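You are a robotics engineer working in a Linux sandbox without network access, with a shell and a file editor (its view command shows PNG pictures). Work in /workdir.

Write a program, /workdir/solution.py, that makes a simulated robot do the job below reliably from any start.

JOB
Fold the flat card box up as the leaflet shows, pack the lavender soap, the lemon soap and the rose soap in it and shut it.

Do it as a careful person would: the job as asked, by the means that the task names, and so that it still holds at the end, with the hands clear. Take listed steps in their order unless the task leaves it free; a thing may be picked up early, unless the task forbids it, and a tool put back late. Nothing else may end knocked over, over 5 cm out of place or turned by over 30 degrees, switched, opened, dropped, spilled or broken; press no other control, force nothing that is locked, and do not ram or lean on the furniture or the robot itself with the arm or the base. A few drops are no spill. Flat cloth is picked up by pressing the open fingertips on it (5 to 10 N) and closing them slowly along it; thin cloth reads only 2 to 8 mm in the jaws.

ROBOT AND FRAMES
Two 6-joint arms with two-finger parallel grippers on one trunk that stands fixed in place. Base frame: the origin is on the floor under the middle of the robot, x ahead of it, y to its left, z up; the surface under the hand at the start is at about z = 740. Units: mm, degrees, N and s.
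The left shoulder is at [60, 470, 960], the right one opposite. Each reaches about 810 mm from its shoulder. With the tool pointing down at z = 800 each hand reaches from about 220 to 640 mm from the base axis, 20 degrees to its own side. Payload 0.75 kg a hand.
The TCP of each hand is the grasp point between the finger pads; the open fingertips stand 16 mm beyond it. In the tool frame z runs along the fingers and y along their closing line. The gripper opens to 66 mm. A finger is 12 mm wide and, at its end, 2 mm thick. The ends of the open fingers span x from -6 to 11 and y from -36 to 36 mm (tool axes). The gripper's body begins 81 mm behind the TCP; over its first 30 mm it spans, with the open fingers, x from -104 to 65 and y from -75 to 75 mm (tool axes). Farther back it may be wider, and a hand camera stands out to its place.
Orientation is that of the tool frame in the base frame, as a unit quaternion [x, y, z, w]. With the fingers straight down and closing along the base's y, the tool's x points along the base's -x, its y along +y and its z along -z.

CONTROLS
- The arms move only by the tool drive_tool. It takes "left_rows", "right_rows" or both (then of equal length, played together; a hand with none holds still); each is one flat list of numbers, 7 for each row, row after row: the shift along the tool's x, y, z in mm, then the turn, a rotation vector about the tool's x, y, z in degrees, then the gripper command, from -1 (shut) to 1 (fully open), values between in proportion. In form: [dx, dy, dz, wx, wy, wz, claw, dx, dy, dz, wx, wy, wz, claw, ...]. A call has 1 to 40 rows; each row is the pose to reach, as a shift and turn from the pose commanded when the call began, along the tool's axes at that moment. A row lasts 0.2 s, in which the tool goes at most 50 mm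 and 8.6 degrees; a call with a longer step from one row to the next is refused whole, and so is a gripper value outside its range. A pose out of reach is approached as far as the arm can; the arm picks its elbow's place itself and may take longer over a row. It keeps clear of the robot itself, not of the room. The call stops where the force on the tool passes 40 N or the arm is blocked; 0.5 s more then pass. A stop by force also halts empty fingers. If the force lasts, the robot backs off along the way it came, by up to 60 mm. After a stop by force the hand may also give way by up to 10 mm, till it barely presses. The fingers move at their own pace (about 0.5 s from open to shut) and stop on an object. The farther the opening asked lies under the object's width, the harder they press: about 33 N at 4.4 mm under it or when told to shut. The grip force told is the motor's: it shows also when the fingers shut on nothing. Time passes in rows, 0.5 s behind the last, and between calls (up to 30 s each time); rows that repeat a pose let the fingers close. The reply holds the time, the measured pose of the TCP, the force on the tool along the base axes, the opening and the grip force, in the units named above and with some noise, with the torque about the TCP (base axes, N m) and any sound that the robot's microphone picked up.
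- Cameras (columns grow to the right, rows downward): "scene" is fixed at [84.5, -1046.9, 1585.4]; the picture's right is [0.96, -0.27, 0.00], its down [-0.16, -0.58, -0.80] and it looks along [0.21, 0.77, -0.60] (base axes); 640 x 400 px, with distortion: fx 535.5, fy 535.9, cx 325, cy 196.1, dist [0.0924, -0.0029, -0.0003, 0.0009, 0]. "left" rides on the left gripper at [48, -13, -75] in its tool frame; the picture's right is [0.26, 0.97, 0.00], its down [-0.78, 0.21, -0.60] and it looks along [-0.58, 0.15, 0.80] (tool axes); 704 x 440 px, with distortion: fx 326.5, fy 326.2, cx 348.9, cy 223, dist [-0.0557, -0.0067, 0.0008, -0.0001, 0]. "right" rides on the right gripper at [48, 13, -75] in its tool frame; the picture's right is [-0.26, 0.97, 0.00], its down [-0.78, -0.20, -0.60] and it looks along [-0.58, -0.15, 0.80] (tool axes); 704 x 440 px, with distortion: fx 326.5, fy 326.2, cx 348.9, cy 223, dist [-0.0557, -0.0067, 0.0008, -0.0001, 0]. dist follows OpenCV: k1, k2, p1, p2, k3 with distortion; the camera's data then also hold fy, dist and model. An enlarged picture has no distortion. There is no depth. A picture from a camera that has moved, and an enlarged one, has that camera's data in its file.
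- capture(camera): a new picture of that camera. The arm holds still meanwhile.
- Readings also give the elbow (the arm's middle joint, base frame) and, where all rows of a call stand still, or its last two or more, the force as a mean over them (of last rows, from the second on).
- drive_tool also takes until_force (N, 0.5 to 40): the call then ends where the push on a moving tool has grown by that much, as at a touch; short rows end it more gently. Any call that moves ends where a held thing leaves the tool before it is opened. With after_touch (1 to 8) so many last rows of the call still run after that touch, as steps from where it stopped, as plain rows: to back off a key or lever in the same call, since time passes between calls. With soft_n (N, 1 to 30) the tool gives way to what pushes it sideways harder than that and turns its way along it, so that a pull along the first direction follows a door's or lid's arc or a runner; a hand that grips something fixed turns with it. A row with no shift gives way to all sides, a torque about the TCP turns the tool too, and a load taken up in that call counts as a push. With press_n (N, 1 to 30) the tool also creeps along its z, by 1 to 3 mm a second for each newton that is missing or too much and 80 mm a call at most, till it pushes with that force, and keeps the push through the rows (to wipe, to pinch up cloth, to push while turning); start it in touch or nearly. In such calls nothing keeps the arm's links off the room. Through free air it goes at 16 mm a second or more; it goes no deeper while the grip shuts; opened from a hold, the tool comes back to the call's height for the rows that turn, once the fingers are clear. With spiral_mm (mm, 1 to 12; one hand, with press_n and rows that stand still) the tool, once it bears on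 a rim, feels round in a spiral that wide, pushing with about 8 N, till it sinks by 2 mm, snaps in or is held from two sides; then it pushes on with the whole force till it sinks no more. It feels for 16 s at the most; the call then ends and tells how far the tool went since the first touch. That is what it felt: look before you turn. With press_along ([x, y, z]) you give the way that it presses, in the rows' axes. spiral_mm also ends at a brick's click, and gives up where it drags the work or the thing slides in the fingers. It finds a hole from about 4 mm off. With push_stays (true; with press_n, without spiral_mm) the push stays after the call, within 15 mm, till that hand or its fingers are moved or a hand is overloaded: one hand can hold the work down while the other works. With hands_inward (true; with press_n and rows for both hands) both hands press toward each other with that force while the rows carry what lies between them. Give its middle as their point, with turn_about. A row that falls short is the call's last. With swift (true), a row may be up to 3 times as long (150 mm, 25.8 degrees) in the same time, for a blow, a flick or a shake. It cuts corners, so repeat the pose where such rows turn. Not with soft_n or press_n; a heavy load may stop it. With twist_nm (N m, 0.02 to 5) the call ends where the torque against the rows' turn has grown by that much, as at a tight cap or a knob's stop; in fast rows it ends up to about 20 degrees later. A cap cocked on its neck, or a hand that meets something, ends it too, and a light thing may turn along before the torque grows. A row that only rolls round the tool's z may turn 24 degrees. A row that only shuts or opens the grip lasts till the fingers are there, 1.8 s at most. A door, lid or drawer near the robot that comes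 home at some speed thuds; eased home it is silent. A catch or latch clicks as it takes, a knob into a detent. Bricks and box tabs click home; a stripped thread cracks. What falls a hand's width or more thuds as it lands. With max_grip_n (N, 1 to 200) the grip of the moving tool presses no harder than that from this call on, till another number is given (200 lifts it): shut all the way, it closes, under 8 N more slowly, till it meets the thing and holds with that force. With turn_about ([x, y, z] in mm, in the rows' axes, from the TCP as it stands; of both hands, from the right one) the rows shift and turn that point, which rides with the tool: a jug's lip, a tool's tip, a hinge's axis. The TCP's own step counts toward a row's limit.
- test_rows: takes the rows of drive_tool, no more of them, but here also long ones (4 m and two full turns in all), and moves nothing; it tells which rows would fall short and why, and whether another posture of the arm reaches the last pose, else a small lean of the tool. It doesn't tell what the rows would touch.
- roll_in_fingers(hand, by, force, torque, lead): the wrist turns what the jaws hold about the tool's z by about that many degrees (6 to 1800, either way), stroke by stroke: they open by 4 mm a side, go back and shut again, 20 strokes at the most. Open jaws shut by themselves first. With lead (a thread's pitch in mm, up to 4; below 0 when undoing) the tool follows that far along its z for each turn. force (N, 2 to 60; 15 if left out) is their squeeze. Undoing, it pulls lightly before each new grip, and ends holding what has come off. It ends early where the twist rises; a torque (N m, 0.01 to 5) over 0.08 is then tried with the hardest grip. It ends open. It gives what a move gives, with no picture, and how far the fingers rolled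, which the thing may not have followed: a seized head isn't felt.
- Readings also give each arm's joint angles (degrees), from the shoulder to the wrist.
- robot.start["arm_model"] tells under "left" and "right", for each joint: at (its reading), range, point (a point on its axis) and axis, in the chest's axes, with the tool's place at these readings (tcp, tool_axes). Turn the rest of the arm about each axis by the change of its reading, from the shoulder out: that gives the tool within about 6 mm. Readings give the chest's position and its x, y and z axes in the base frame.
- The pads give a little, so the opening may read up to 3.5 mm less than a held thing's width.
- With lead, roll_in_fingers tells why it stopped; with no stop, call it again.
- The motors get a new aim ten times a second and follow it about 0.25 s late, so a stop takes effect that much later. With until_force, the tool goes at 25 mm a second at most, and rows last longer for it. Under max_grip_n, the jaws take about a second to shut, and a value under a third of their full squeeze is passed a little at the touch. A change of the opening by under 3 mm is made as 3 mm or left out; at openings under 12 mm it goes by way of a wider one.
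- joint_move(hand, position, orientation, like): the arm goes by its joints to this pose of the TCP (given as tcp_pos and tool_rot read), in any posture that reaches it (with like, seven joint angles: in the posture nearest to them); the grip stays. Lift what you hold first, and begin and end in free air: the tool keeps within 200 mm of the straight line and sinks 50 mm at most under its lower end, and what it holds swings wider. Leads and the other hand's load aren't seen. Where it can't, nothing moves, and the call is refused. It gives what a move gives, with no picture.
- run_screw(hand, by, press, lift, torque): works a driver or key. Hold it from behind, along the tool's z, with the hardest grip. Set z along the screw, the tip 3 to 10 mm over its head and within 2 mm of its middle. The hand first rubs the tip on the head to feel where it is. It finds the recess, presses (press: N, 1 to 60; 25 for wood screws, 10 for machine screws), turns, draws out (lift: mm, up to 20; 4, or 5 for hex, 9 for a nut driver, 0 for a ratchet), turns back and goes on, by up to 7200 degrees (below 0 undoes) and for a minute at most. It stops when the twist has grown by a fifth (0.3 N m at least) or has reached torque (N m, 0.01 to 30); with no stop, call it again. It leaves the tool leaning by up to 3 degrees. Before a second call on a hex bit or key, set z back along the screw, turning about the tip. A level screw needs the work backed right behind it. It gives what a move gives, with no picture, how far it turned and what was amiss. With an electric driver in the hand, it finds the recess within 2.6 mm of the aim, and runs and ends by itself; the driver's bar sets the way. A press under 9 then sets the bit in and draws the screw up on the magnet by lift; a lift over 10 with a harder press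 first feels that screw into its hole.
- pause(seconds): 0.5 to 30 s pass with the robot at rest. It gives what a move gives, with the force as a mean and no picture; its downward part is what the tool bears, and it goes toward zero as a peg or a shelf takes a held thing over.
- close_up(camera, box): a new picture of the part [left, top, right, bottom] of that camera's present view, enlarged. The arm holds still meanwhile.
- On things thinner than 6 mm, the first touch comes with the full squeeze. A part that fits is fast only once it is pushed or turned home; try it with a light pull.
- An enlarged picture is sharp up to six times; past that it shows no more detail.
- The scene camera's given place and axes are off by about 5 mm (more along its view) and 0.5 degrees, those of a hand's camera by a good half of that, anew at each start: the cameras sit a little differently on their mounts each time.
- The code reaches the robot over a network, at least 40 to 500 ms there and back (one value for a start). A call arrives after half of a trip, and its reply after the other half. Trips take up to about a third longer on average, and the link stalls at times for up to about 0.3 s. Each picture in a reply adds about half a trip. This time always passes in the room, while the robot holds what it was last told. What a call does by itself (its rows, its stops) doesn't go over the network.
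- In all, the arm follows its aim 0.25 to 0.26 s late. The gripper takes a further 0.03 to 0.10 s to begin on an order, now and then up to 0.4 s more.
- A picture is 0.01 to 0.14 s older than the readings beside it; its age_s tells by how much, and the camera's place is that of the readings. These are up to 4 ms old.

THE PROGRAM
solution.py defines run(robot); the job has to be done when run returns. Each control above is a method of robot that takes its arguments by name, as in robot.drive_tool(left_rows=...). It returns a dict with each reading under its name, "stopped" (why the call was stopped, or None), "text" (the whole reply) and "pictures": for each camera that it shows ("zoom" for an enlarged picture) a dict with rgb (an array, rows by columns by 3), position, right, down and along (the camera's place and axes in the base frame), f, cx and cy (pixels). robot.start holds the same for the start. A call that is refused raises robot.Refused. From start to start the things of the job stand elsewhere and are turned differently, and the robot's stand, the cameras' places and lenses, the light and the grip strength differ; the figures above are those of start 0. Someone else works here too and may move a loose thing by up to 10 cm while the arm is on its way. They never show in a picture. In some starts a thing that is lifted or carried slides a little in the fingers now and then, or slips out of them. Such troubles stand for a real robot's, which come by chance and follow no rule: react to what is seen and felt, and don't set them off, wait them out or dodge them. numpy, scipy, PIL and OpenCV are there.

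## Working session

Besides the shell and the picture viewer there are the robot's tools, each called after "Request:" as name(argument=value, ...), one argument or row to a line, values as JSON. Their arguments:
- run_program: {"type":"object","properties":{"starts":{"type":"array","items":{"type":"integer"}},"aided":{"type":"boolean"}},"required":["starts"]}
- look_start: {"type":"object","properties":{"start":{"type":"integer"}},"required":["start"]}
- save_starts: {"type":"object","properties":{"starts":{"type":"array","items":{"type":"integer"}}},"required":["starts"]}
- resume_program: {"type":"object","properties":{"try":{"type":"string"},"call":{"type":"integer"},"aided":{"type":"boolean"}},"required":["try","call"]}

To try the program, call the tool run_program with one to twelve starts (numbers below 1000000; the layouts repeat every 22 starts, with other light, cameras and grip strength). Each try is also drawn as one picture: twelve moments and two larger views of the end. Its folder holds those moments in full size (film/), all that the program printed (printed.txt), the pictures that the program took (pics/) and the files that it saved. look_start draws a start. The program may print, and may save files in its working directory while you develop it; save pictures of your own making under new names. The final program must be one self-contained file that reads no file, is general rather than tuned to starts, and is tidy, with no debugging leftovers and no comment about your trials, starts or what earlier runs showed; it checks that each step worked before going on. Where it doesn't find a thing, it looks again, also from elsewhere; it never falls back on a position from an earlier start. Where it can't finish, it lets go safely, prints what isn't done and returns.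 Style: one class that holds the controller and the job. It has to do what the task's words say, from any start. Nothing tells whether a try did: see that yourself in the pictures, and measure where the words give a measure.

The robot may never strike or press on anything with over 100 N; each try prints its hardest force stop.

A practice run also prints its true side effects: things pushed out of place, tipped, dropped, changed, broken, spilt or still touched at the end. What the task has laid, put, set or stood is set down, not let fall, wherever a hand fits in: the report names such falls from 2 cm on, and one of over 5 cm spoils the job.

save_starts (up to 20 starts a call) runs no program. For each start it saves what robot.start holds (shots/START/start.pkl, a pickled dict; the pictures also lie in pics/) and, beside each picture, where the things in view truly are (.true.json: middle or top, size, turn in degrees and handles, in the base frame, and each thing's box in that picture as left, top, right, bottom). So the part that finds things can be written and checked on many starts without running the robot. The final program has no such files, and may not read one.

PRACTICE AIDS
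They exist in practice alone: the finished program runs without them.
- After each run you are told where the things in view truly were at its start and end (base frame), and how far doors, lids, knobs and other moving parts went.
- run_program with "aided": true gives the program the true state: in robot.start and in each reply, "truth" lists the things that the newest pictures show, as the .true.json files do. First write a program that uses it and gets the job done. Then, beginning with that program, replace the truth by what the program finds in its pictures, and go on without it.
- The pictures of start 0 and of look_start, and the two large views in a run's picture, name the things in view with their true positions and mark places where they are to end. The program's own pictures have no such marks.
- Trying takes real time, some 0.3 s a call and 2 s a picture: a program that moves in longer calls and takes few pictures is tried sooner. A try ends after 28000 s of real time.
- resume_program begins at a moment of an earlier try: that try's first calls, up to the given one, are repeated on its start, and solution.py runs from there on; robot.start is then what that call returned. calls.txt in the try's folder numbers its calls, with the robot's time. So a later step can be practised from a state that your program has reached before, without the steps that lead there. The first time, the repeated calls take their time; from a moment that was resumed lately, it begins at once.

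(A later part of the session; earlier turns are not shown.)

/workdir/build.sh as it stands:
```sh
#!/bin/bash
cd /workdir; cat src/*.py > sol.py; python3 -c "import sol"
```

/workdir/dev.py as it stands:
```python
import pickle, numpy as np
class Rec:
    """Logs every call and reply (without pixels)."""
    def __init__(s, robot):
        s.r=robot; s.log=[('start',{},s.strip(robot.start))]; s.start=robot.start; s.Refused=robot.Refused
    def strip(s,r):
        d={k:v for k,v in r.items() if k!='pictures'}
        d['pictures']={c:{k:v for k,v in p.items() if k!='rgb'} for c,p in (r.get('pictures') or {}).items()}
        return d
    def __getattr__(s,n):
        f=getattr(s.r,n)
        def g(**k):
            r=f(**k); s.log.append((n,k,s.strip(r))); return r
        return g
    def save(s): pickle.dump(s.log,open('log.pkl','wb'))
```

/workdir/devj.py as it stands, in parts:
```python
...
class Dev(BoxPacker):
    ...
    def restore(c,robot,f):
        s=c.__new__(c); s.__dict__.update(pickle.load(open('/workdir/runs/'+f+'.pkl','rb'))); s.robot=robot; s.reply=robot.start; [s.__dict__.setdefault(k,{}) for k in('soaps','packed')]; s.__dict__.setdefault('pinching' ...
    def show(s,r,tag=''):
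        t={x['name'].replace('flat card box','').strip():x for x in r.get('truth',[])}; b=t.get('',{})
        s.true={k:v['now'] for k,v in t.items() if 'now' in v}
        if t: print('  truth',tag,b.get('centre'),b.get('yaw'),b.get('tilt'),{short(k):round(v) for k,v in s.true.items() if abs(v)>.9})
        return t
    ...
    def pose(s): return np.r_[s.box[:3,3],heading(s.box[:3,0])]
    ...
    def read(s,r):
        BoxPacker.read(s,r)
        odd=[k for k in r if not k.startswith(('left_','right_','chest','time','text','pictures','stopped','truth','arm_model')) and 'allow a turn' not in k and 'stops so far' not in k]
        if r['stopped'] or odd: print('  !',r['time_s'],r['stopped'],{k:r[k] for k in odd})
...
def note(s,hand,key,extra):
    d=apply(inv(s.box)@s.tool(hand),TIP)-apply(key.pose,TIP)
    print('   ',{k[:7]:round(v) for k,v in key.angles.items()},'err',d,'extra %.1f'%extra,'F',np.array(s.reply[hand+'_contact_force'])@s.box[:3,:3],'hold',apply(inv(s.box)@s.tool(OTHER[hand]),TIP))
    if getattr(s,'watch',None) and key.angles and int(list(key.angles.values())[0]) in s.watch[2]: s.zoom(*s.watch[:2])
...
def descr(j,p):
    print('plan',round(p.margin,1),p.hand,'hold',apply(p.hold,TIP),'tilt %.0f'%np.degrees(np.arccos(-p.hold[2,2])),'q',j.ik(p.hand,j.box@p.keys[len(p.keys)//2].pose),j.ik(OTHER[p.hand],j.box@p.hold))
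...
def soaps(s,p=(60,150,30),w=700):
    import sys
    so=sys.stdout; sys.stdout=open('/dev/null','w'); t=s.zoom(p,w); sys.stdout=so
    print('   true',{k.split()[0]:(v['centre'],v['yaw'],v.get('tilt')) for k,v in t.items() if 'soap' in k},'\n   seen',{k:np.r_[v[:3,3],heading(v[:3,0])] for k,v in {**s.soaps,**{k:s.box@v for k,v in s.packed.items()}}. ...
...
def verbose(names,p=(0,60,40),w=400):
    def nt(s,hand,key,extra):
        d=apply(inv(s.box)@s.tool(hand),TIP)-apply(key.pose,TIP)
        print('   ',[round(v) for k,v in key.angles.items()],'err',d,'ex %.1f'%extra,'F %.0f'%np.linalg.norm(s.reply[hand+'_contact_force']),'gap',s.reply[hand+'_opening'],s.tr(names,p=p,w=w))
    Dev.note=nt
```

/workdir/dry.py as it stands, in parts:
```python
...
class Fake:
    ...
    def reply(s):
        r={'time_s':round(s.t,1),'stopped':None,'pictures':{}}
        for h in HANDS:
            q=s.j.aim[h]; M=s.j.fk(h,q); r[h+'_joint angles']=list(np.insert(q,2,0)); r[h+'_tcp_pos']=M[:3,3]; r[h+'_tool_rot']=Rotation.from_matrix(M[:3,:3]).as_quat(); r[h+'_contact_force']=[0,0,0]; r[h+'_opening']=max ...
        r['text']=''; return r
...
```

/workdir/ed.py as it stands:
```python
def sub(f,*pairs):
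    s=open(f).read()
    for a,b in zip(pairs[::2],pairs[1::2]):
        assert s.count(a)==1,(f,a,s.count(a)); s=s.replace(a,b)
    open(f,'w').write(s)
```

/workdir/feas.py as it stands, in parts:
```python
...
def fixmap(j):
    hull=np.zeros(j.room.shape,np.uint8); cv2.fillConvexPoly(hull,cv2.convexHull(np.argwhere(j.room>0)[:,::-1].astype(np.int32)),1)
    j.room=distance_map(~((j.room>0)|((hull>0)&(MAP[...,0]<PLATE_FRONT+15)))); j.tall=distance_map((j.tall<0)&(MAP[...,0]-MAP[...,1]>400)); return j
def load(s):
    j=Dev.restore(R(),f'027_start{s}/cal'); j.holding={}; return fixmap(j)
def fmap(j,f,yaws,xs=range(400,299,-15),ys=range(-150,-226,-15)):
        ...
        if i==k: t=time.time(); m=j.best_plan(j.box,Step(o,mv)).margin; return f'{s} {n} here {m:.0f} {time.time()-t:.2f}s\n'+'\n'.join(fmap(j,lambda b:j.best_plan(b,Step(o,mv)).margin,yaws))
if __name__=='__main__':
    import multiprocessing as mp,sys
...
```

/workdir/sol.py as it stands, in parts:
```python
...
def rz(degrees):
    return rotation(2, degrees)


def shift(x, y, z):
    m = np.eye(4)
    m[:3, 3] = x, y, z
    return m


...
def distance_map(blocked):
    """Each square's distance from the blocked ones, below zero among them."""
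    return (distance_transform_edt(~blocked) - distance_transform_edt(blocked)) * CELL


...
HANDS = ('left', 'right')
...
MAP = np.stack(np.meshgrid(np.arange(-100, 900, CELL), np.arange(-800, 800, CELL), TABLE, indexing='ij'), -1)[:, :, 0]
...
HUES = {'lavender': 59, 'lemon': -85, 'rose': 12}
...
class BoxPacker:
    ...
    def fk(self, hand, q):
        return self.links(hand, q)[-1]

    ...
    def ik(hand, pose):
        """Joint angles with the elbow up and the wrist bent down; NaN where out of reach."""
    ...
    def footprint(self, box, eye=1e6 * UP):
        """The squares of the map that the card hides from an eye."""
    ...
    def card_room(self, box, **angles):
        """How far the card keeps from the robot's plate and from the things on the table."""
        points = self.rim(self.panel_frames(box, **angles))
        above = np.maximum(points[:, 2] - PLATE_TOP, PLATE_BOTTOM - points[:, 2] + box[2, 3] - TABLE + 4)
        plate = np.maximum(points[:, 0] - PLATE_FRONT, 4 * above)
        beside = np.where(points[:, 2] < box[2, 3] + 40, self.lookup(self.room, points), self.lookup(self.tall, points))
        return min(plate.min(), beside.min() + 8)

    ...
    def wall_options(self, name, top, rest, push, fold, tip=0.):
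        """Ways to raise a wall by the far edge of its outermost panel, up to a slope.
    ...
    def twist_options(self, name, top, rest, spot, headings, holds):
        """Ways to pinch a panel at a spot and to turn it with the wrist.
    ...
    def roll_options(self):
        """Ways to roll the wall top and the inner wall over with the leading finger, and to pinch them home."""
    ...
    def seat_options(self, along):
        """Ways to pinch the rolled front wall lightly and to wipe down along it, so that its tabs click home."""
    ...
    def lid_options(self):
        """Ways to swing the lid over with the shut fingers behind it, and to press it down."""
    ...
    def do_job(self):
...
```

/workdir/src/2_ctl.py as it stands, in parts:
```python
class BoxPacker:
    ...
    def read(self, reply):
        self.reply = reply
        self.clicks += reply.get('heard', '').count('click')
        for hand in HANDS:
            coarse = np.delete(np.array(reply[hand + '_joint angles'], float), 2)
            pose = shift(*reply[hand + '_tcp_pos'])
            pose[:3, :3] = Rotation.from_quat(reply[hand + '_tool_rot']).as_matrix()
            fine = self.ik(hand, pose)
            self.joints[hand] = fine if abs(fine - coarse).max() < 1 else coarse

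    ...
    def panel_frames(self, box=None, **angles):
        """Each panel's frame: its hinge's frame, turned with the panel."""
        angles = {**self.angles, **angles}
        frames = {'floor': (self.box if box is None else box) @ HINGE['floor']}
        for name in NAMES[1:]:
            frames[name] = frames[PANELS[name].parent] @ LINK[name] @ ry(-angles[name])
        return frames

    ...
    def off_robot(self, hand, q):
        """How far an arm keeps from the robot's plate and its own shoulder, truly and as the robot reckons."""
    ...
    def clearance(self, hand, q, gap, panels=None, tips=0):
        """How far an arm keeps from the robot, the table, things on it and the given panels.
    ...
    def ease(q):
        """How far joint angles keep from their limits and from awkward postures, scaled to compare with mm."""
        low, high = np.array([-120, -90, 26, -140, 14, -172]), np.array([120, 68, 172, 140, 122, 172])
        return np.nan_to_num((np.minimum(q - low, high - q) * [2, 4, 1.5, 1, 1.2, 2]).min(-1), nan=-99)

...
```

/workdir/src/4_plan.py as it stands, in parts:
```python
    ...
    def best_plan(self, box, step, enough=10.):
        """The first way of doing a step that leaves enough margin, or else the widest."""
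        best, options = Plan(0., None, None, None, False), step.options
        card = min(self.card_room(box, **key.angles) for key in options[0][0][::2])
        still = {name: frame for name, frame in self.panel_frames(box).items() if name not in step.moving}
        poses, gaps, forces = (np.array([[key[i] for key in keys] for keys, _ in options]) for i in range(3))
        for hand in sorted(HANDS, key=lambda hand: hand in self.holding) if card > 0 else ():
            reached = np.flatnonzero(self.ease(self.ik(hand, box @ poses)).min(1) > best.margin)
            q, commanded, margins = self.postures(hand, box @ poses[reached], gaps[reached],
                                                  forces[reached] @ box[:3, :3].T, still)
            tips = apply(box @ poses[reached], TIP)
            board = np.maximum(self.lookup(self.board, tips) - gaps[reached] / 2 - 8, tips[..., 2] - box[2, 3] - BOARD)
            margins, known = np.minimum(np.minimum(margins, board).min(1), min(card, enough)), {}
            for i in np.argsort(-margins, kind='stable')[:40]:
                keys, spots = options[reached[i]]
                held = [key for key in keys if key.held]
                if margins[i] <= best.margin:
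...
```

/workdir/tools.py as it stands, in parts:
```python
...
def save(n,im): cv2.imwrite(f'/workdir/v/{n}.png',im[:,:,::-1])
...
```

```bash
cd /workdir; cat > dryjob.py <<'EOF'
"""Whole job against a kinematic stand-in (perfect folds), to find planning failures. usage: dryjob.py start [dx dy]"""
import sys,os,json; sys.path.insert(0,'/workdir')
from feas import *
import devj
class Refused(Exception): pass
class Fake:
    Refused=Refused
    def __init__(s): s.start={'time_s':0}; s.t=0; s.j=None; s.log=[0]
    def reply(s):
        s.log.append(0)
        r={'time_s':round(s.t,1),'stopped':None,'pictures':{}}
        for h in HANDS:
            q=s.j.aim[h]; M=s.j.fk(h,q); r[h+'_joint angles']=list(np.insert(q,2,0)); r[h+'_tcp_pos']=M[:3,3]; r[h+'_tool_rot']=Rotation.from_matrix(M[:3,:3]).as_quat(); r[h+'_contact_force']=[0,0,0]; r[h+'_opening']=45 if s.j.gap[h]==36 else s.j.gap[h]; r[h+'_grip_force']=0
        return r
    def drive_tool(s,**k): s.t+=.9+.2*max(len(k.get(h+'_rows',[])) for h in HANDS)/7; return s.reply()
    def joint_move(s,**k): return s.reply()
    def pause(s,seconds): s.t+=seconds; return s.reply()
class Dry(Dev):
    def capture(s,c): s.robot.t+=.5
    def locate(s,v,h=()): return True
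    def check_grip(s,*a): s.clicks=2
    def note(s,*a): pass
    def see_soap(s,v,name):
        s.soaps.setdefault(name,s.lastsoap); return True
    def seek_soap(s,name): s.lastsoap=s.soaps[name]; Dev.seek_soap(s,name)
    def perform(s,p): descr(s,p); Dev.perform(s,p)
    def get_bearings(s): pass
    def attempt(s,step,h,tries=3):
        t=time.time(); print('>>',getattr(step,'args',None) or step.__name__); r=Dev.attempt(s,step,h,tries); print('   cpu %.1f t %.0f'%(time.time()-t,s.robot.t),s.pose()); return r
def true_soaps(st):
    t=json.load(open(f'/workdir/shots/{st}/pics/000_scene.true.json')); t=t if isinstance(t,list) else t['things']
    return {x['name'].split()[0]:shift(*x['centre'][:2],774.)@rz(x['yaw']) for x in t if x['name'].endswith(' soap')},[x for x in t if x['name']=='flat card box'][0]
def make(base,st=None):
    f=Fake(); j=Dry.restore(f,f'027_start{base}/cal'); f.j=j; j.holding={}; fixmap(j); j.clicks=0; j.watched=False; j.order=list(HUES)
    j.soaps,b=true_soaps(st or base); j.box=shift(*b['centre'][:2],j.box[2,3])@rz(b['yaw']+180)
    j.board=distance_map((j.room<0)&np.any([np.linalg.norm(MAP-p[:3,3],axis=-1)<110 for p in j.soaps.values()],axis=0)); return j
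if __name__=='__main__':
    make(*map(int,sys.argv[1:])).do_job()
EOF
export OMP_NUM_THREADS=1 OPENBLAS_NUM_THREADS=1; (timeout 550 python3 dryjob.py 4 > /tmp/d4.txt 2>&1 &) ; timeout 550 python3 dryjob.py 6 > /tmp/d6.txt 2>&1; sleep 5; cut -c1-170 /tmp/d4.txt /tmp/d6.txt
```

```text
>> get_bearings
   cpu 0.0 t 0 [ 268.  -198.   743.3  -45. ]
>> ('side+',)
plan 6.4 right hold [-38.  64.   3.] tilt 39 q [ 32.1  34.9 100.    8.1  46.7 -18.5] [ 64.2  52.3  74.7  43.5  22.6 -86.9]
   cpu 1.6 t 57 [ 268.  -198.   743.3  -45. ]
>> ('side-',)
carry right [ 355. -200.] -33.000000000000014
plan 10.0 left hold [19. 64.  3.] tilt 25 q [ 67.5  59.5  50.2  -3.7  65.4 -54.1] [ 30.8  38.7  97.4  35.7  46.  124.5]
   cpu 4.0 t 143 [ 355.  -200.   743.3  -33. ]
>> ('front ear+',)
plan 6.7 right hold [-30.  60.   3.] tilt 46 q [34.  46.6 70.5  9.9 70.7 47.3] [ 54.9  61.8  58.4  54.8  35.  -80.2]
Trouble: a move is out of reach
plan 6.7 right hold [-30.  60.   3.] tilt 39 q [34.  46.6 70.5  9.9 70.7 47.3] [ 56.   63.1  52.2  39.9  39.7 -72.2]
Trouble: a move is out of reach
plan 6.7 right hold [ 0. 60.  3.] tilt 37 q [34.  46.6 70.5  9.9 70.7 47.3] [  64.    64.3   48.9  -11.    30.8 -120.5]
Trouble: a move is out of reach
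   cpu 2.5 t 276 [ 355.  -200.   743.3  -33. ]
Not done: turn in the front ear+; turn in the front ear-; turn in the back ear+; turn in the back ear-; raise the front wall; roll the inner wall over; click its tabs hom
```

```bash
cd /workdir; cat /tmp/d4.txt | head; ps aux | grep dryjob | head -3; python3 - <<'EOF'
from ed import sub
sub('src/4_plan.py',
"""            reached = np.flatnonzero(self.ease(self.ik(hand, box @ poses)).min(1) > best.margin)
""","""            q = self.ik(hand, box @ poses)
            reached = np.flatnonzero((self.ease(q).min(1) > best.margin) & (abs(np.diff(q, axis=1)).max((1, 2)) < 120))
""")
EOF
./build.sh; export OMP_NUM_THREADS=1 OPENBLAS_NUM_THREADS=1; (timeout 200 python3 -u dryjob.py 4 > /tmp/d4.txt 2>&1 &) ; timeout 200 python3 -u dryjob.py 6 > /tmp/d6.txt 2>&1; sleep 15; cut -c1-170 /tmp/d4.txt /tmp/d6.txt
```

```text
agent     8642  0.0  0.0   7696  3232 ?        S    17:12   0:00 timeout 550 python3 dryjob.py 4
agent     8667  0.0  0.0   4320  2640 ?        S    17:13   0:00 grep dryjob
>> get_bearings
   cpu 0.0 t 0 [330.    0.  740.7   0. ]
>> ('side+',)
plan 10.0 left hold [-58.  64.   3.] tilt 11 q [ 44.   56.1  57.3   4.4  71.  132.4] [ 72.2  57.9  54.3 -11.8  65.9 120.5]
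   cpu 2.1 t 66 [330.    0.  740.7   0. ]
>> ('side-',)
>> get_bearings
   cpu 0.0 t 0 [ 268.  -198.   743.3  -45. ]
>> ('side+',)
plan 6.4 right hold [-38.  64.   3.] tilt 39 q [ 32.1  34.9 100.    8.1  46.7 -18.5] [ 64.2  52.3  74.7  43.5  22.6 -86.9]
   cpu 2.6 t 57 [ 268.  -198.   743.3  -45. ]
>> ('side-',)
carry right [ 355. -200.] -33.000000000000014
plan 10.0 left hold [19. 64.  3.] tilt 25 q [ 67.5  59.5  50.2  -3.7  65.4 -54.1] [ 30.8  38.7  97.4  35.7  46.  124.5]
   cpu 5.9 t 143 [ 355.  -200.   743.3  -33. ]
>> ('front ear+',)
carry right [ 325. -220.] 2.999999999999986
carry right [ 340. -180.] 2.999999999999986
plan 8.6 right hold [-60.  60.   3.] tilt 40 q [45.9 50.8 62.3  5.6 77.7 25.5] [ 62.6  52.7  75.1  52.1  27.7 105.8]
   cpu 8.0 t 224 [ 340.  -180.   743.3    3. ]
>> ('front ear-',)
Trouble: there is no place for the box where the hands can work on it
Trouble: there is no place for the box where the hands can work on it
Trouble: there is no place for the box where the hands can work on it
   cpu 8.0 t 250 [ 340.  -180.   743.3    3. ]
Not done: turn in the front ear-; turn in the back ear+; turn in the back ear-; raise the front wall; roll the inner wall over; click its tabs home; raise the back wall; 
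```

```bash
cd /workdir; sleep 100; cut -c1-170 /tmp/d4.txt; pkill -f dryjob; export OMP_NUM_THREADS=1 OPENBLAS_NUM_THREADS=1; cat > /tmp/m.py <<'EOF'
import sys; sys.path.insert(0,'/workdir')
from dryjob import *
ims=[]
for s in (4,1,6):
    j=make(s)
    im=np.zeros(MAP.shape[:2]+(3,),np.uint8); im[j.room>0]=(90,160,90); im[j.tall<0]=255; im[j.board<0]=(60,90,160); im[j.footprint(j.box)]=(130,180,220)
    im[(MAP[...,0]%100==0)|(MAP[...,1]%100==0)]//=2; im[abs(MAP[...,0]-170)<3]=(0,0,255); im[MAP[...,1]==0]=(255,0,0)
    ims.append(cv2.resize(im[::-1,::-1][10:165,40:300],None,fx=2.3,fy=2.3,interpolation=0))
cv2.imwrite('/workdir/v/s.png',np.hstack(ims))
EOF
python3 /tmp/m.py
```

```text
>> get_bearings
   cpu 0.0 t 0 [330.    0.  740.7   0. ]
>> ('side+',)
plan 10.0 left hold [-58.  64.   3.] tilt 11 q [ 44.   56.1  57.3   4.4  71.  132.4] [ 72.2  57.9  54.3 -11.8  65.9 120.5]
   cpu 1.4 t 66 [330.    0.  740.7   0. ]
>> ('side-',)
Trouble: the right hand finds no free path
carry left [385.  20.] 12.0
plan 8.7 right hold [ 58. -64.   3.] tilt 31 q [ 60.7  35.8  98.6  -6.8  41.8 143.6] [48.9 53.8 68.4 15.9 28.9 67.6]
   cpu 76.6 t 163 [385.   20.  740.7  12. ]
>> ('front ear+',)
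plan 10.0 left hold [-30. -60.   3.] tilt 2 q [43.9 43.5 76.  -0.  60.5 71.6] [53.1 48.9 71.8  2.  58.5 54.5]
   cpu 0.5 t 211 [385.   20.  740.7  12. ]
>> ('front ear-',)
plan 8.3 left hold [ 30. -60.   3.] tilt 4 q [  61.8   31.2  101.2  -15.2   42.2 -111.1] [48.2 59.7 50.   4.6 70.2 52. ]
   cpu 0.4 t 251 [385.   20.  740.7  12. ]
>> ('back ear+',)
carry left [355. -20.] 0.0
plan 10.0 right hold [ 0. 60.  3.] tilt 5 q [45.6 43.5 76.1 -0.  60.4 61.4] [ 57.2  46.4  77.   -5.6  53.8 140.1]
   cpu 1.1 t 316 [355.  -20.  740.7   0. ]
>> ('back ear-',)
carry left [370. -20.] -12.0
plan 10.0 right hold [30. 30.  3.] tilt 12 q [  63.6   30.2  103.2  -15.7   41.6 -108.8] [ 49.   64.8  40.5  11.8  77.1 107.3]
   cpu 1.4 t 372 [370.  -20.  740.7 -12. ]
>> raise_front
plan 10.0 left hold [  0. -54.   3.] tilt 5 q [  40.1   38.5   93.5    7.4   45.5 -157. ] [ 53.3  41.3  87.4  -1.2  46.6 155. ]
   cpu 1.8 t 442 [370.  -20.  740.7 -12. ]
>> roll_front
plan 10.0 left hold [  0. -60.   3.] tilt 8 q [  51.3   47.2   72.9    0.    59.9 -140.7] [ 52.8  39.1  92.2  -1.   40.7 114.9]
   cpu 0.5 t 488 [370.  -20.  740.7 -12. ]
>> seat_tabs
plan 10.0 left hold [  0. -60.   3.] tilt 8 q [  50.6   46.3   74.6    0.    59.1 -141.4] [ 52.8  39.1  92.2  -1.   40.7 114.9]
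   cpu 0.3 t 511 [370.  -20.  740.7 -12. ]
>> raise_back
plan 10.0 right hold [ 0.  93.  19.5] tilt 0 q [40.5 20.7 71.1  5.  81.7 52.1] [  50.6   45.7   74.6    0.    59.8 -141.4]
   cpu 1.3 t 578 [370.  -20.  740.7 -12. ]
>> ('wing+',)
plan 4.7 right hold [ 0.  93.  19.5] tilt 0 q [ 35.8   1.3 123.3 -12.8  34.9 -54.3] [  50.6   45.7   74.6    0.    59.8 -141.4]
   cpu 0.4 t 603 [370.  -20.  740.7 -12. ]
>> ('wing-',)
carry left [355. -20.] 12.0
plan 10.0 right hold [ 0.  93.  19.5] tilt 0 q [ 20.7  10.2 113.3  27.3  69.8 110.2] [  55.6   40.4   85.1    0.    54.5 -112.4]
   cpu 1.9 t 661 [355.  -20.  740.7  12. ]
>> fold_flap
plan 10.0 right hold [ 0.  93.  19.5] tilt 0 q [ 42.7  28.2  94.3 -33.2  81.6  42.8] [  55.6   40.4   85.1    0.    54.5 -112.4]
   cpu 0.5 t 685 [355.  -20.  740.7  12. ]
>> pack_soaps
   cpu 1.4 t 798 [355.  -20.  740.7  12. ]
>> shut
plan 10.0 right hold [ 0.  93.  19.5] tilt 0 q [ 27.6  14.4 102.7  51.5  60.5 -10.2] [  55.6   40.4   85.1    0.    54.5 -112.4]
   cpu 1.3 t 886 [355.  -20.  740.7  12. ]
The box is folded, packed and shut.
.
```

View /workdir/v/s.png

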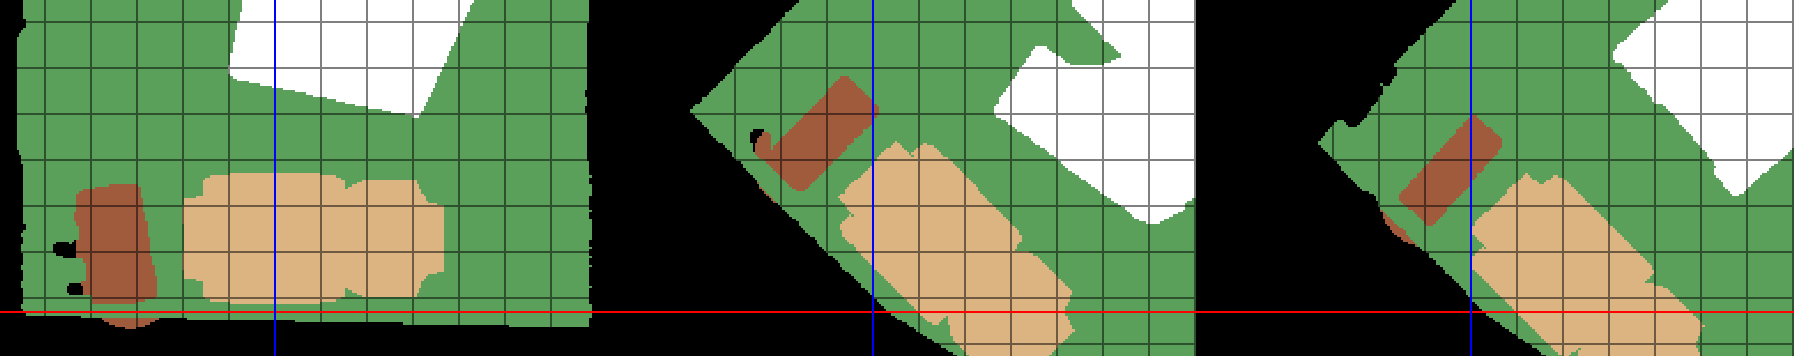

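```bash
cd /workdir; export OMP_NUM_THREADS=1 OPENBLAS_NUM_THREADS=1; cat > fmap.py <<'EOF'
import sys; sys.path.insert(0,'/workdir')
from dryjob import *
def stages(j):
    for n in SIDES:
        ears=[e for e in EARS if e[-1]==n[-1]]
        yield n,j.best_plan,Step(j.wall_options(n,156,90,11,5.5),[n,*ears]); j.angles.update({n:91,**dict.fromkeys(ears,-36)})
    for n in EARS: yield n,j.best_plan,Step(j.twist_options(n,{n:153},{n:90},(33,7.3),(90,78,102),FLOOR_SPOTS),[n,'side'+n[-1]]); j.angles[n]=90
    yield 'front',j.best_plan,Step(j.wall_options('front wall',112,57,10,3.5),FRONT); j.angles.update({'front wall':42,'wall top':2})
    yield 'roll',j.best_plan,Step(j.roll_options(),FRONT+EARS[:2]); j.angles.update(dict.fromkeys(FRONT,90))
    yield 'seat',j.best_plan,Step(j.seat_options(0),FRONT+EARS[:2])
    yield 'back',j.best_plan,Step(j.wall_options('back wall',103,52,8,1.3,8),LID); j.angles.update({'back wall':36,'lid':5})
    for n in WINGS: yield n,j.best_plan,Step(j.twist_options(n,{n:160},{n:90},(27,58),(48,55,62),None),[n,'flap','lid']); j.angles.update({n:90,'back wall':33})
    yield 'flap',j.best_plan,Step(j.twist_options('flap',{'flap':134,'back wall':21,'lid':0},{'flap':76,'back wall':27,'lid':4},(22,0),(0,20,-20,35,-35),None),LID); j.angles.update({'flap':76,'back wall':25})
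    yield 'shut',j.lid_plan,Step(j.lid_options(),LID)
def work(a):
    s,name,xs,ys,yaws=a; j=make(*s)
    for n,pl,st in stages(j):
        if n==name:
            t=time.time(); txt='\n'.join(fmap(j,lambda b:pl(b,st).margin,yaws,xs,ys)); return f'{s} {n} {time.time()-t:.0f}s\n'+txt
if __name__=='__main__':
    import multiprocessing as mp
    s=eval(sys.argv[1]); xs,ys,yaws=eval(sys.argv[3]); print('y',list(ys),'yaws',yaws)
    with mp.Pool(2) as p:
        for t in p.imap(work,[(s,n,xs,ys,yaws) for n in sys.argv[2].split(',')]): print(t,flush=True)
EOF
timeout 570 python3 fmap.py "(6,)" "side+,side-,front ear+,front ear-,back ear+,back ear-,front,roll,back,wing+,wing-,flap,shut" "range(400,279,-20),range(-80,-241,-20),(-57,-45,-33,-21,-9,3,15)"
```

```text
y [-80, -100, -120, -140, -160, -180, -200, -220, -240] yaws (-57, -45, -33, -21, -9, 3, 15)
(6,) side+ 47s
 400 # # # # # # # # . | # # # # # # # # 8 | # # # # # # # 9 9 | # # # # # # # # 9 | # # # # # # # # # | # # # # # # # # # | # # # # # # # # #
 380 # # # # # # # 9 9 | # # # # # # # 9 9 | # # # # # # # 9 9 | # # # # # # # # 9 | # # # # # # # 9 # | # # # # # # # # # | # # # # # # # # #
 360 # # # # # # # 9 9 | # # # # # # 9 9 9 | # # # # # # 9 9 9 | # # # # # # # 9 9 | # # # # # # # 9 # | # # # # # # # # # | # # # # # # # # #
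 340 # # # # # # 9 9 9 | # # # # # 9 9 9 9 | # # # # # 9 9 9 9 | # # # # # # 9 9 9 | # # # # # # 9 9 9 | # # # # # 9 9 # # | # # # # 9 9 # # #
 320 # # # # # # # 9 9 | # # # # 9 9 9 9 9 | # # # # # 9 9 9 9 | # # # # # 9 9 9 9 | # # # # # 9 9 9 9 | # # # # # 9 9 8 # | # # # # # 9 # # #
 300 # # # # # # # # # | # # # # 9 9 9 9 9 | # # # # 9 9 9 9 9 | # # # # 9 9 9 9 9 | # # # # # 9 8 8 7 | # # # # # # 8 8 1 | # # # # # # 1 # #
 280 # # # # # # # # # | # # # # # 8 9 9 9 | # # # # 9 9 9 6 9 | # # # # # 9 9 8 9 | # # # # # # 6 6 2 | # # # # # # # 1 . | # # # # # # # # #
(6,) side- 11s
 400 # # # # # # # # . | # # # # # # # # . | # # # # # # # . . | # # # # # # # # . | # # # # # # # # # | # # # # # # # # # | # # # # # # # # #
 380 # # # # # # # . . | # # # # # # # . . | # # # # # # # . . | # # # # # # # # . | # # # # # # # . # | # # # # # # # # # | # # # # # # # # #
 360 # # # # # # # . . | # # # # # # 9 7 . | # # # # # # 9 9 . | # # # # # # # . . | # # # # # # # . # | # # # # # # # # # | # # # # # # # # #
 340 # # # # # # . . . | # # # # # . . . . | # # # # # . . . . | # # # # # # . . . | # # # # # # . . . | # # # # # . . # # | # # # # . . # # #
 320 # # # # # # # . . | # # # # . . . . . | # # # # # . . . . | # # # # # . . . . | # # # # # . . . . | # # # # # . . . # | # # # # # . # # #
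 300 # # # # # # # # # | # # # # . . . . . | # # # # . . . . . | # # # # . . . . . | # # # # # . . . . | # # # # # # . . . | # # # # # # . # #
 280 # # # # # # # # # | # # # # # . . . . | # # # # . . . . . | # # # # # . . . . | # # # # # # . . . | # # # # # # # . . | # # # # # # # # #
(6,) front ear+ 1s
 400 # # # # # # # # . | # # # # # # # # . | # # # # # # # . . | # # # # # # # # . | # # # # # # # # # | # # # # # # # # # | # # # # # # # # #
 380 # # # # # # # . . | # # # # # # # . . | # # # # # # # . . | # # # # # # # # . | # # # # # # # . # | # # # # # # # # # | # # # # # # # # #
 360 # # # # # # # # # | # # # # # # # # # | # # # # # # . . . | # # # # # # # . . | # # # # # # # . # | # # # # # # # # # | # # # # # # # # #
 340 # # # # # # # # # | # # # # # # # # # | # # # # # # # # # | # # # # # # # # # | # # # # # # . . . | # # # # # 2 5 # # | # # # # 1 0 # # #
 320 # # # # # # # # # | # # # # # # # # # | # # # # # # # # # | # # # # # # # # # | # # # # # # # # # | # # # # # 0 0 3 # | # # # # # # # # #
 300 # # # # # # # # # | # # # # # # # # # | # # # # # # # # # | # # # # # # # # # | # # # # # # # # # | # # # # # # # # # | # # # # # # # # #
 280 # # # # # # # # # | # # # # # # # # # | # # # # # # # # # | # # # # # # # # # | # # # # # # # # # | # # # # # # # # # | # # # # # # # # #
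(6,) front ear- 1s
 400 # # # # # # # # . | # # # # # # # # . | # # # # # # # . . | # # # # # # # # . | # # # # # # # # # | # # # # # # # # # | # # # # # # # # #
 380 # # # # # # # . . | # # # # # # # . . | # # # # # # # . . | # # # # # # # # . | # # # # # # # . # | # # # # # # # # # | # # # # # # # # #
 360 # # # # # # # # # | # # # # # # # # # | # # # # # # . . . | # # # # # # # . . | # # # # # # # . # | # # # # # # # # # | # # # # . # # # #
 340 # # # # # # # # # | # # # # # # # # # | # # # # # # # # # | # # # # # # # # # | # # # # # # . . . | # # # # # . . # # | # # # # . . # # #
 320 # # # # # # # # # | # # # # # # # # # | # # # # # # # # # | # # # # # # # # # | # # # # # # # # # | # # # # # . . . # | # # # # # # # # #
 300 # # # # # # # # # | # # # # # # # # # | # # # # # # # # # | # # # # # # # # # | # # # # # # # # # | # # # # # # # # # | # # # # # # # # #
 280 # # # # # # # # # | # # # # # # # # # | # # # # # # # # # | # # # # # # # # # | # # # # # # # # # | # # # # # # # # # | # # # # # # # # #
(6,) back ear+ 1s
 400 # # # # # # # # . | # # # # # # # # . | # # # # # # # . . | # # # # # # # # . | # # # # # # # # # | # # # # # # # # # | # # # # # # # # #
 380 # # # # # # # . . | # # # # # # # . . | # # # # # # # . . | # # # # # # # # . | # # # # # # # . # | # # # # # # # # # | # # # # # # # # #
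 360 # # # # # # # # # | # # # # # # # # # | # # # # # # 0 . . | # # # # # # # . . | # # # # # # # . # | # # # # # # # # # | # # # # 9 # # # #
 340 # # # # # # # # # | # # # # # # # # # | # # # # # # # # # | # # # # # # # # # | # # # # # # 4 1 . | # # # # # 9 1 # # | # # # # 9 9 # # #
 320 # # # # # # # # # | # # # # # # # # # | # # # # # # # # # | # # # # # # # # # | # # # # # # # # # | # # # # # 8 4 3 # | # # # # # 9 # # #
 300 # # # # # # # # # | # # # # # # # # # | # # # # # # # # # | # # # # # # # # # | # # # # # # # # # | # # # # # # 6 3 . | # # # # # # 7 # #
 280 # # # # # # # # # | # # # # # # # # # | # # # # # # # # # | # # # # # # # # # | # # # # # # # # # | # # # # # # # # # | # # # # # # # # #
(6,) back ear- 1s
 400 # # # # # # # # . | # # # # # # # # . | # # # # # # # . . | # # # # # # # # . | # # # # # # # # # | # # # # # # # # # | # # # # # # # # #
 380 # # # # # # # . . | # # # # # # # . . | # # # # # # # . . | # # # # # # # # . | # # # # # # # . # | # # # # # # # # # | # # # # # # # # #
 360 # # # # # # # # # | # # # # # # # # # | # # # # # # . . . | # # # # # # # . . | # # # # # # # . # | # # # # # # # # # | # # # # 9 # # # #
 340 # # # # # # # # # | # # # # # # # # # | # # # # # # # # # | # # # # # # # # # | # # # # # # . . . | # # # # # 4 4 # # | # # # # 9 7 # # #
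 320 # # # # # # # # # | # # # # # # # # # | # # # # # # # # # | # # # # # # # # # | # # # # # # # # # | # # # # # . . . # | # # # # # 6 # # #
 300 # # # # # # # # # | # # # # # # # # # | # # # # # # # # # | # # # # # # # # # | # # # # # # # # # | # # # # # # . . . | # # # # # # . # #
 280 # # # # # # # # # | # # # # # # # # # | # # # # # # # # # | # # # # # # # # # | # # # # # # # # # | # # # # # # # # # | # # # # # # # # #
(6,) front 13s
 400 # # # # # # # # . | # # # # # # # # . | # # # # # # # . . | # # # # # # # # . | # # # # # # # # # | # # # # # # # # # | # # # # # # # # #
 380 # # # # # # # . . | # # # # # # # . . | # # # # # # # . . | # # # # # # # # 9 | # # # # # # # 9 # | # # # # # # # # # | # # # # # # # # #
 360 # # # # # # # . . | # # # # # # . . . | # # # # # # 1 . . | # # # # # # # 9 9 | # # # # # # # 9 # | # # # # # # # # # | # # # # 9 # # # #
 340 # # # # # # . . . | # # # # # . . . . | # # # # # . . 8 . | # # # # # # 9 9 9 | # # # # # # 9 9 9 | # # # # # 9 9 # # | # # # # 9 9 # # #
 320 # # # # # # # . . | # # # # . . . . . | # # # # # . 6 9 9 | # # # # # 9 9 9 9 | # # # # # 9 9 9 9 | # # # # # 9 9 9 # | # # # # # 9 # # #
 300 # # # # # # # # # | # # # # # # # # # | # # # # # # # # # | # # # # 9 9 9 9 9 | # # # # # 9 9 9 9 | # # # # # # 9 9 9 | # # # # # # 2 # #
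 280 # # # # # # # # # | # # # # # # # # # | # # # # # # # # # | # # # # # # # # # | # # # # # # # # # | # # # # # # # 9 9 | # # # # # # # # #
(6,) roll 11s
 400 # # # # # . . . . | # # # # 6 . . . . | # # # # 3 3 . . . | # # # # # 2 . . . | # # # # # . . # # | # # # # # # # # # | # # # # # # # # #
 380 # # # # . . . . . | # # # 2 2 . . . . | # # # 6 2 2 . . . | # # # # 2 2 . . . | # # # # 6 1 . . # | # # # # 6 # # # # | # # # 2 # # # # #
 360 # # # # . . . . . | # # 2 8 2 2 . . . | # # 6 3 6 4 2 . . | # # # 5 3 4 1 . . | # # # 8 6 6 . . # | # # # 9 6 . # # # | # # 9 9 . # # # #
 340 # # # # # # . . . | # 7 7 2 2 2 2 . . | # # 6 5 2 6 4 . . | # # 6 6 4 2 6 . . | # # 8 9 7 6 . . . | # # 9 9 9 . . # # | # # 9 9 . . # # #
 320 # # # # # # # . . | # # # 6 2 2 3 . . | # 5 5 7 6 2 6 . . | # 9 9 9 6 6 6 . . | # # 9 9 9 6 3 . . | # # 9 9 9 . . . # | # # 9 9 4 . # # #
 300 # # # # # # # # # | # # # # # # # # # | # # # # # # # # # | # 9 9 9 9 7 6 . . | # # 9 9 9 9 . . . | # # # 9 9 2 . . . | # # # # # # # # #
 280 # # # # # # # # # | # # # # # # # # # | # # # # # # # # # | # # # # # # # # # | # # # # # # # # # | # # # # 8 2 . . . | # # # # # # # # #
(6,) back 4s
 400 # # . . . . . . . | # . . . . . . . . | # . . . . . . . . | # # 4 4 4 4 1 . . | # # # 9 9 7 1 # # | # # # 1 . # # # # | # # # # # # # # #
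 380 # # # . . . . . . | . . . . . . . . . | # . . . . . . . . | # # . . . . . . . | # # 9 9 9 8 1 . # | # # 9 9 . # # # # | # # . . # # # # #
 360 # # # # . . . . . | . . . . . . . . . | . . . . . . . . . | # . . . . . . . . | # 9 9 9 9 9 1 . # | # 9 9 9 9 2 # # # | # 9 2 . . # # # #
 340 # # # # # # . . . | # . . . . . . . . | . . . . . . . . . | . . . . . . . . . | . . . . . . . . . | # 9 9 9 9 6 . # # | 9 9 9 3 . . # # #
 320 # # # # # # # . . | # # # . . . . . . | . . . . . . . . . | . . . . . . . . . | . . . . . . . . . | 9 9 9 9 9 8 . . # | 9 9 9 9 0 . # # #
 300 # # # # # # # # # | # # # # # # # # # | # # # # # # # # # | . . . . . . . . . | # . . . . . . . . | # 9 9 9 9 4 . . . | # 9 9 9 9 . . # #
 280 # # # # # # # # # | # # # # # # # # # | # # # # # # # # # | # # # # # # # # # | # # # # # # # # # | # # . . . . . . . | # # # # # # # # #
(6,) wing+ 1s
 400 # # # # # # # # # | # # # # # # # # # | # 6 . . . . 1 1 . | # # . . . . . . . | # # # . . . . . . | # # # . . . . . # | # # # . . . . # #
 380 # # # # # # # # # | # # # # # # # # # | # # # # # # # # # | # # . . . . . . . | # # . . . . . . . | # # . . . . . . # | # # . . . . . . #
 360 # # # # # # # # # | # # # # # # # # # | # # # # # # # # # | # # # # # # # # # | # . . . . . . . . | # . . . . . . . . | # . . . . . . . .
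 340 # # # # # # # # # | # # # # # # # # # | # # # # # # # # # | # # # # # # # # # | 1 . . . . . . . . | # . . . . . . . . | . . . . . . . . .
 320 # # # # # # # # # | # # # # # # # # # | # # # # # # # # # | # # # # # # # # # | # # # # # # # # # | . . . . . . . . . | . . . . . . . . .
 300 # # # # # # # # # | # # # # # # # # # | # # # # # # # # # | # # # # # # # # # | # # # # # # # # # | # . . . . . . . . | # . . . . . . . .
 280 # # # # # # # # # | # # # # # # # # # | # # # # # # # # # | # # # # # # # # # | # # # # # # # # # | # # # # # # # # # | # # # # # # # # #
(6,) wing- 2s
 400 # # # # # # # # # | # # # # # # # # # | # # # # # # # # # | # # . . . . . . . | # # # . . . . . . | # # # 9 9 . . # # | # # # 9 . . # # #
 380 # # # # # # # # # | # # # # # # # # # | # # # # # # # # # | # # . . . . . . . | # # . . . . . . . | # # . . . 1 . . # | # # 9 9 . . . # #
 360 # # # # # # # # # | # # # # # # # # # | # # # # # # # # # | # # # # # # # # # | # . . . . . . . . | # . . . . . . . . | # 9 9 9 5 . . . #
 340 # # # # # # # # # | # # # # # # # # # | # # # # # # # # # | # # # # # # # # # | . . . . . . . . . | # . . . . . . . . | 9 9 9 9 9 . . . #
 320 # # # # # # # # # | # # # # # # # # # | # # # # # # # # # | # # # # # # # # # | # # # # # # # # # | . . . . . . . . . | 9 9 9 9 9 . . . .
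 300 # # # # # # # # # | # # # # # # # # # | # # # # # # # # # | # # # # # # # # # | # # # # # # # # # | # . . . . . . . . | # . . 2 6 . . . .
 280 # # # # # # # # # | # # # # # # # # # | # # # # # # # # # | # # # # # # # # # | # # # # # # # # # | # # # # # # # # # | # # # # # # # # #
(6,) flap 3s
 400 # # # # # # # # # | # . . . . . . . . | # . . . . . . . . | # # 9 9 9 9 1 . . | # # # 9 9 7 1 . . | # # # 0 . . . # # | # # # . . . # # #
 380 # # # # # # # # # | # # # # # # # # # | # . . . . . . . . | # # 9 9 9 9 5 1 . | # # 9 9 9 9 1 . . | # # 8 1 . 0 . . # | # # . . . . . # #
 360 # # # # # # # # # | # # # # # # # # # | # # # # # # # # # | # . . . . . . . . | # 9 9 9 9 9 1 . . | # 9 9 9 7 2 . . . | # 7 . . . . . . #
 340 # # # # # # # # # | # # # # # # # # # | # # # # # # # # # | . . . . . . . . . | 9 9 9 9 9 9 5 1 . | # 9 9 9 9 9 . . . | 9 9 . . . . . . #
 320 # # # # # # # # # | # # # # # # # # # | # # # # # # # # # | # # # # # # # # # | 9 9 9 9 9 9 9 . . | 9 9 9 9 9 8 . . . | 9 9 4 . . . . . .
 300 # # # # # # # # # | # # # # # # # # # | # # # # # # # # # | # # # # # # # # # | # . . . . . . . . | # 9 9 9 9 8 . . . | # 9 9 1 0 . . . .
 280 # # # # # # # # # | # # # # # # # # # | # # # # # # # # # | # # # # # # # # # | # # # # # # # # # | # # 9 9 9 9 . . . | # # # # # # # # #
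(6,) shut 7s
 400 # # # # # # # # # | # # # # # # # # # | # 4 4 4 4 4 1 1 . | # # 9 9 9 9 1 . . | # # # 9 9 7 1 . . | # # # . . . . . # | # # # . . . . # #
 380 # # # # # # # # # | # # # # # # # # # | # # # # # # # # # | # # 9 9 9 9 5 1 . | # # 9 9 9 9 1 . . | # # . . . . . . # | # # . . . . . . #
 360 # # # # # # # # # | # # # # # # # # # | # # # # # # # # # | # 9 9 9 9 9 9 1 . | # 9 9 9 9 9 1 . . | # 9 0 . . . . . . | # 1 . . . . . . .
 340 # # # # # # # # # | # # # # # # # # # | # # # # # # # # # | # # # # # # # # # | 9 9 9 9 9 9 5 1 . | # 9 9 . . . . . . | 1 1 0 1 . . . . .
 320 # # # # # # # # # | # # # # # # # # # | # # # # # # # # # | # # # # # # # # # | 9 9 9 9 9 9 9 . . | 9 9 9 9 9 8 . . . | 9 9 5 . . . . . .
 300 # # # # # # # # # | # # # # # # # # # | # # # # # # # # # | # # # # # # # # # | # # # # # # # # # | # 9 9 9 9 7 . . . | # 9 7 . . . . . .
 280 # # # # # # # # # | # # # # # # # # # | # # # # # # # # # | # # # # # # # # # | # # # # # # # # # | # # 9 9 9 9 . . . | # # # # # # # # #
```

```bash
cd /workdir; export OMP_NUM_THREADS=1 OPENBLAS_NUM_THREADS=1; cat > /tmp/w.py <<'EOF'
import sys; sys.path.insert(0,'/workdir')
from fmap import *
j=make(6)
for n,pl,st in stages(j):
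    if n=='wing+': break
for pose in ((360,-100,-9),(360,-100,-21),(340,-80,3),(380,-120,-21)):
    box=shift(*pose[:2],j.box[2,3])@rz(pose[2]); print('==',pose,j.card_room(box))
    for keys,_ in j.twist_options(n,{n:160},{n:90},(27,58),(48,62,80),None):
        poses,gaps,forces=(np.array(c) for c in list(zip(*keys))[:3]); still={n:f for n,f in j.panel_frames(box).items() if n not in st.moving}
        h='right'; q=j.ik(h,box@poses); I=lambda a:np.nan_to_num(a,nan=-99).round().astype(int)
        print('ease',I(j.ease(q))[[0,1,5,7,9,11,17]],'robot',I(j.off_robot(h,q)).min(),'env',I(j.clearance(h,q,gaps,None,6))[[0,1,5,7,9,11,17]],'panels',I(j.clearance(h,q,gaps,still,6)).min(),I(q[0]),I(q[11]))
EOF
python3 /tmp/w.py
```

```text
== (360, -100, -9) 15.94646427970853
ease [ 12  20  36  63  22 -13  63] robot 58 env [-55 -26  58  58  58  58  58] panels -55 [ -7  45  72  39 112 160] [ 16 -10 154 153  14 -88]
ease [ 12  20  36  63  22 -18  63] robot 58 env [-56 -27  58  58  58  58  58] panels -56 [ -7  46  70  39 112 -19] [ 17 -10 154 158  14  88]
ease [31 36 50 56 26 16 57] robot 58 env [-27  -2  58  58  58  58  58] panels -27 [-10  33  88  41  96 156] [  3  -7 148  88  27 -35]
ease [30 38 50 56 25 15 57] robot 58 env [-30  -5  58  58  58  58  58] panels -30 [-10  34  87  41  97 -24] [  4  -7 149  89  26 145]
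ease [45 49 63 54 44 42 59] robot 58 env [ 8 31 58 58 58 58 58] panels 8 [-13  20 108  48  78 149] [ -6   3 137  67  49 -23]
ease [53 60 64 54 44 30 59] robot 58 env [-1 19 58 58 58 58 58] panels -1 [-13  21 107  48  78 -30] [ -5   2 138  67  49 157]
== (360, -100, -21) -1.7293543766263326
ease [28 35 49 56 24  7 58] robot 24 env [-34  -6  58  58  58  24  58] panels -34 [-13  30  99  41  99 155] [  36  -19  162 -116   20 -155]
ease [28 35 48 57 25  9 59] robot 24 env [-33  -9  58  58  58  24  58] panels -33 [-13  31  98  41  99 -24] [  38  -18  162 -114   21   25]
ease [39 43 62 46 17 -2 50] robot 31 env [15 31 58 58 58 31 58] panels 15 [-16  20 112  45  86 152] [ 15 -20 160 112  12 -40]
ease [44 51 62 46 17 -4 50] robot 29 env [ 9 27 58 58 58 29 58] panels 9 [-16  21 111  45  86 -27] [ 17 -21 161 116  11 137]
ease [51 57 52 42 32 28 49] robot 58 env [58 58 58 58 58 58 58] panels 58 [-19   6 129  53  69 146] [ -4 -11 153  78  40 -23]
ease [63 59 53 42 32 27 49] robot 49 env [23 37 58 58 58 49 58] panels 23 [-19   7 128  53  69 -33] [ -3 -12 154  78  39 158]
== (340, -80, 3) 6.827261815578501
ease [-4  7 25 60 24  6 63] robot 58 env [-42 -12  58  58  58  58  58] panels -42 [  1  60  41  41 125 168] [ 13  -2 145 116  19 -63]
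ease [-5  6 24 60 24  6 62] robot 58 env [-43 -14  58  58  58  58  58] panels -43 [  1  62  39  42 126 -11] [ 14  -2 145 119  19 115]
ease [19 27 40 63 33 24 64] robot 58 env [-25   2  58  58  58  58  58] panels -25 [ -2  45  66  40 107 160] [  5   2 137  78  34 -32]
ease [18 26 40 63 33 24 64] robot 58 env [-27  -1  58  58  58  58  58] panels -27 [ -2  46  64  41 107 -19] [  5   2 137  79  34 148]
ease [39 42 57 62 52 50 63] robot 58 env [13 37 58 58 58 58 51] panels 13 [ -5  30  90  45  85 152] [ -1  12 124  60  55 -21]
ease [44 51 57 62 48 26 63] robot 58 env [10 34 58 58 58 58 58] panels 10 [ -5  31  89  46  86 -27] [ -1  11 125  61  55 159]
== (380, -120, -21) 16.10693582526025
ease [24 31 45 58 23  1 59] robot 30 env [-41 -28  58  58  58  30  58] panels -41 [-15  34  92  40 102 156] [  25  -17  161 -138   15 -141]
ease [24 31 45 58 23  2 59] robot 29 env [-46 -28  58  58  58  29  58] panels -46 [-15  35  91  40 102 -23] [  27  -17  161 -135   16   37]
ease [38 41 59 49 19  4 52] robot 44 env [-2 -2 58 58 58 44 58] panels -2 [-18  23 106  43  88 153] [  6 -17 158 102  17 -36]
ease [40 47 59 49 19  3 52] robot 42 env [-22  -5  58  58  58  42  58] panels -22 [-18  24 105  44  89 -27] [  8 -17 158 104  17 143]
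ease [50 55 56 46 36 34 52] robot 58 env [50 58 58 58 58 58 58] panels 50 [-21  10 123  52  72 147] [ -9  -7 149  74  43 -23]
ease [60 62 56 46 36 30 52] robot 56 env [-9 13 58 58 58 56 58] panels -9 [-21  11 122  52  72 -33] [ -8  -8 150  75  42 157]
```

```bash
cd /workdir; python3 -c "
from PIL import Image
ims=[Image.open(f'shots/{s}/pics/000_scene.png').convert('RGB') for s in (6,4)]
o=Image.new('RGB',(1280*1,400))
for i,m in enumerate(ims): o.paste(m,(640*i,0))
o.resize((1920,600),Image.LANCZOS).save('v/s.png')
import json
for s in (6,4,1,7,12):
    t=json.load(open(f'shots/{s}/pics/000_scene.true.json')); t=t if isinstance(t,list) else t['things']
    print([x for x in t if 'leaflet' in x['name']])
"
```

```text
[]
[]
[{'name': 'card box leaflet', 'centre': [556.0, -477.0, 873.0], 'size': [420.0, 193.0, 265.0], 'yaw': -126.0, 'tilt': 0, 'foot_top_z': [740.0, 1005.0], 'box': [75, -14, 267, 193]}]
[{'name': 'card box leaflet', 'centre': [467.0, -540.0, 873.0], 'size': [420.0, 193.0, 265.0], 'yaw': -139.0, 'tilt': 0, 'foot_top_z': [740.0, 1005.0], 'box': [136, 0, 296, 187]}]
[{'name': 'card box leaflet', 'centre': [516.0, -520.0, 873.0], 'size': [420.0, 193.0, 265.0], 'yaw': -126.0, 'tilt': 0, 'foot_top_z': [740.0, 1005.0], 'box': [401, 140, 520, 302]}]
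```

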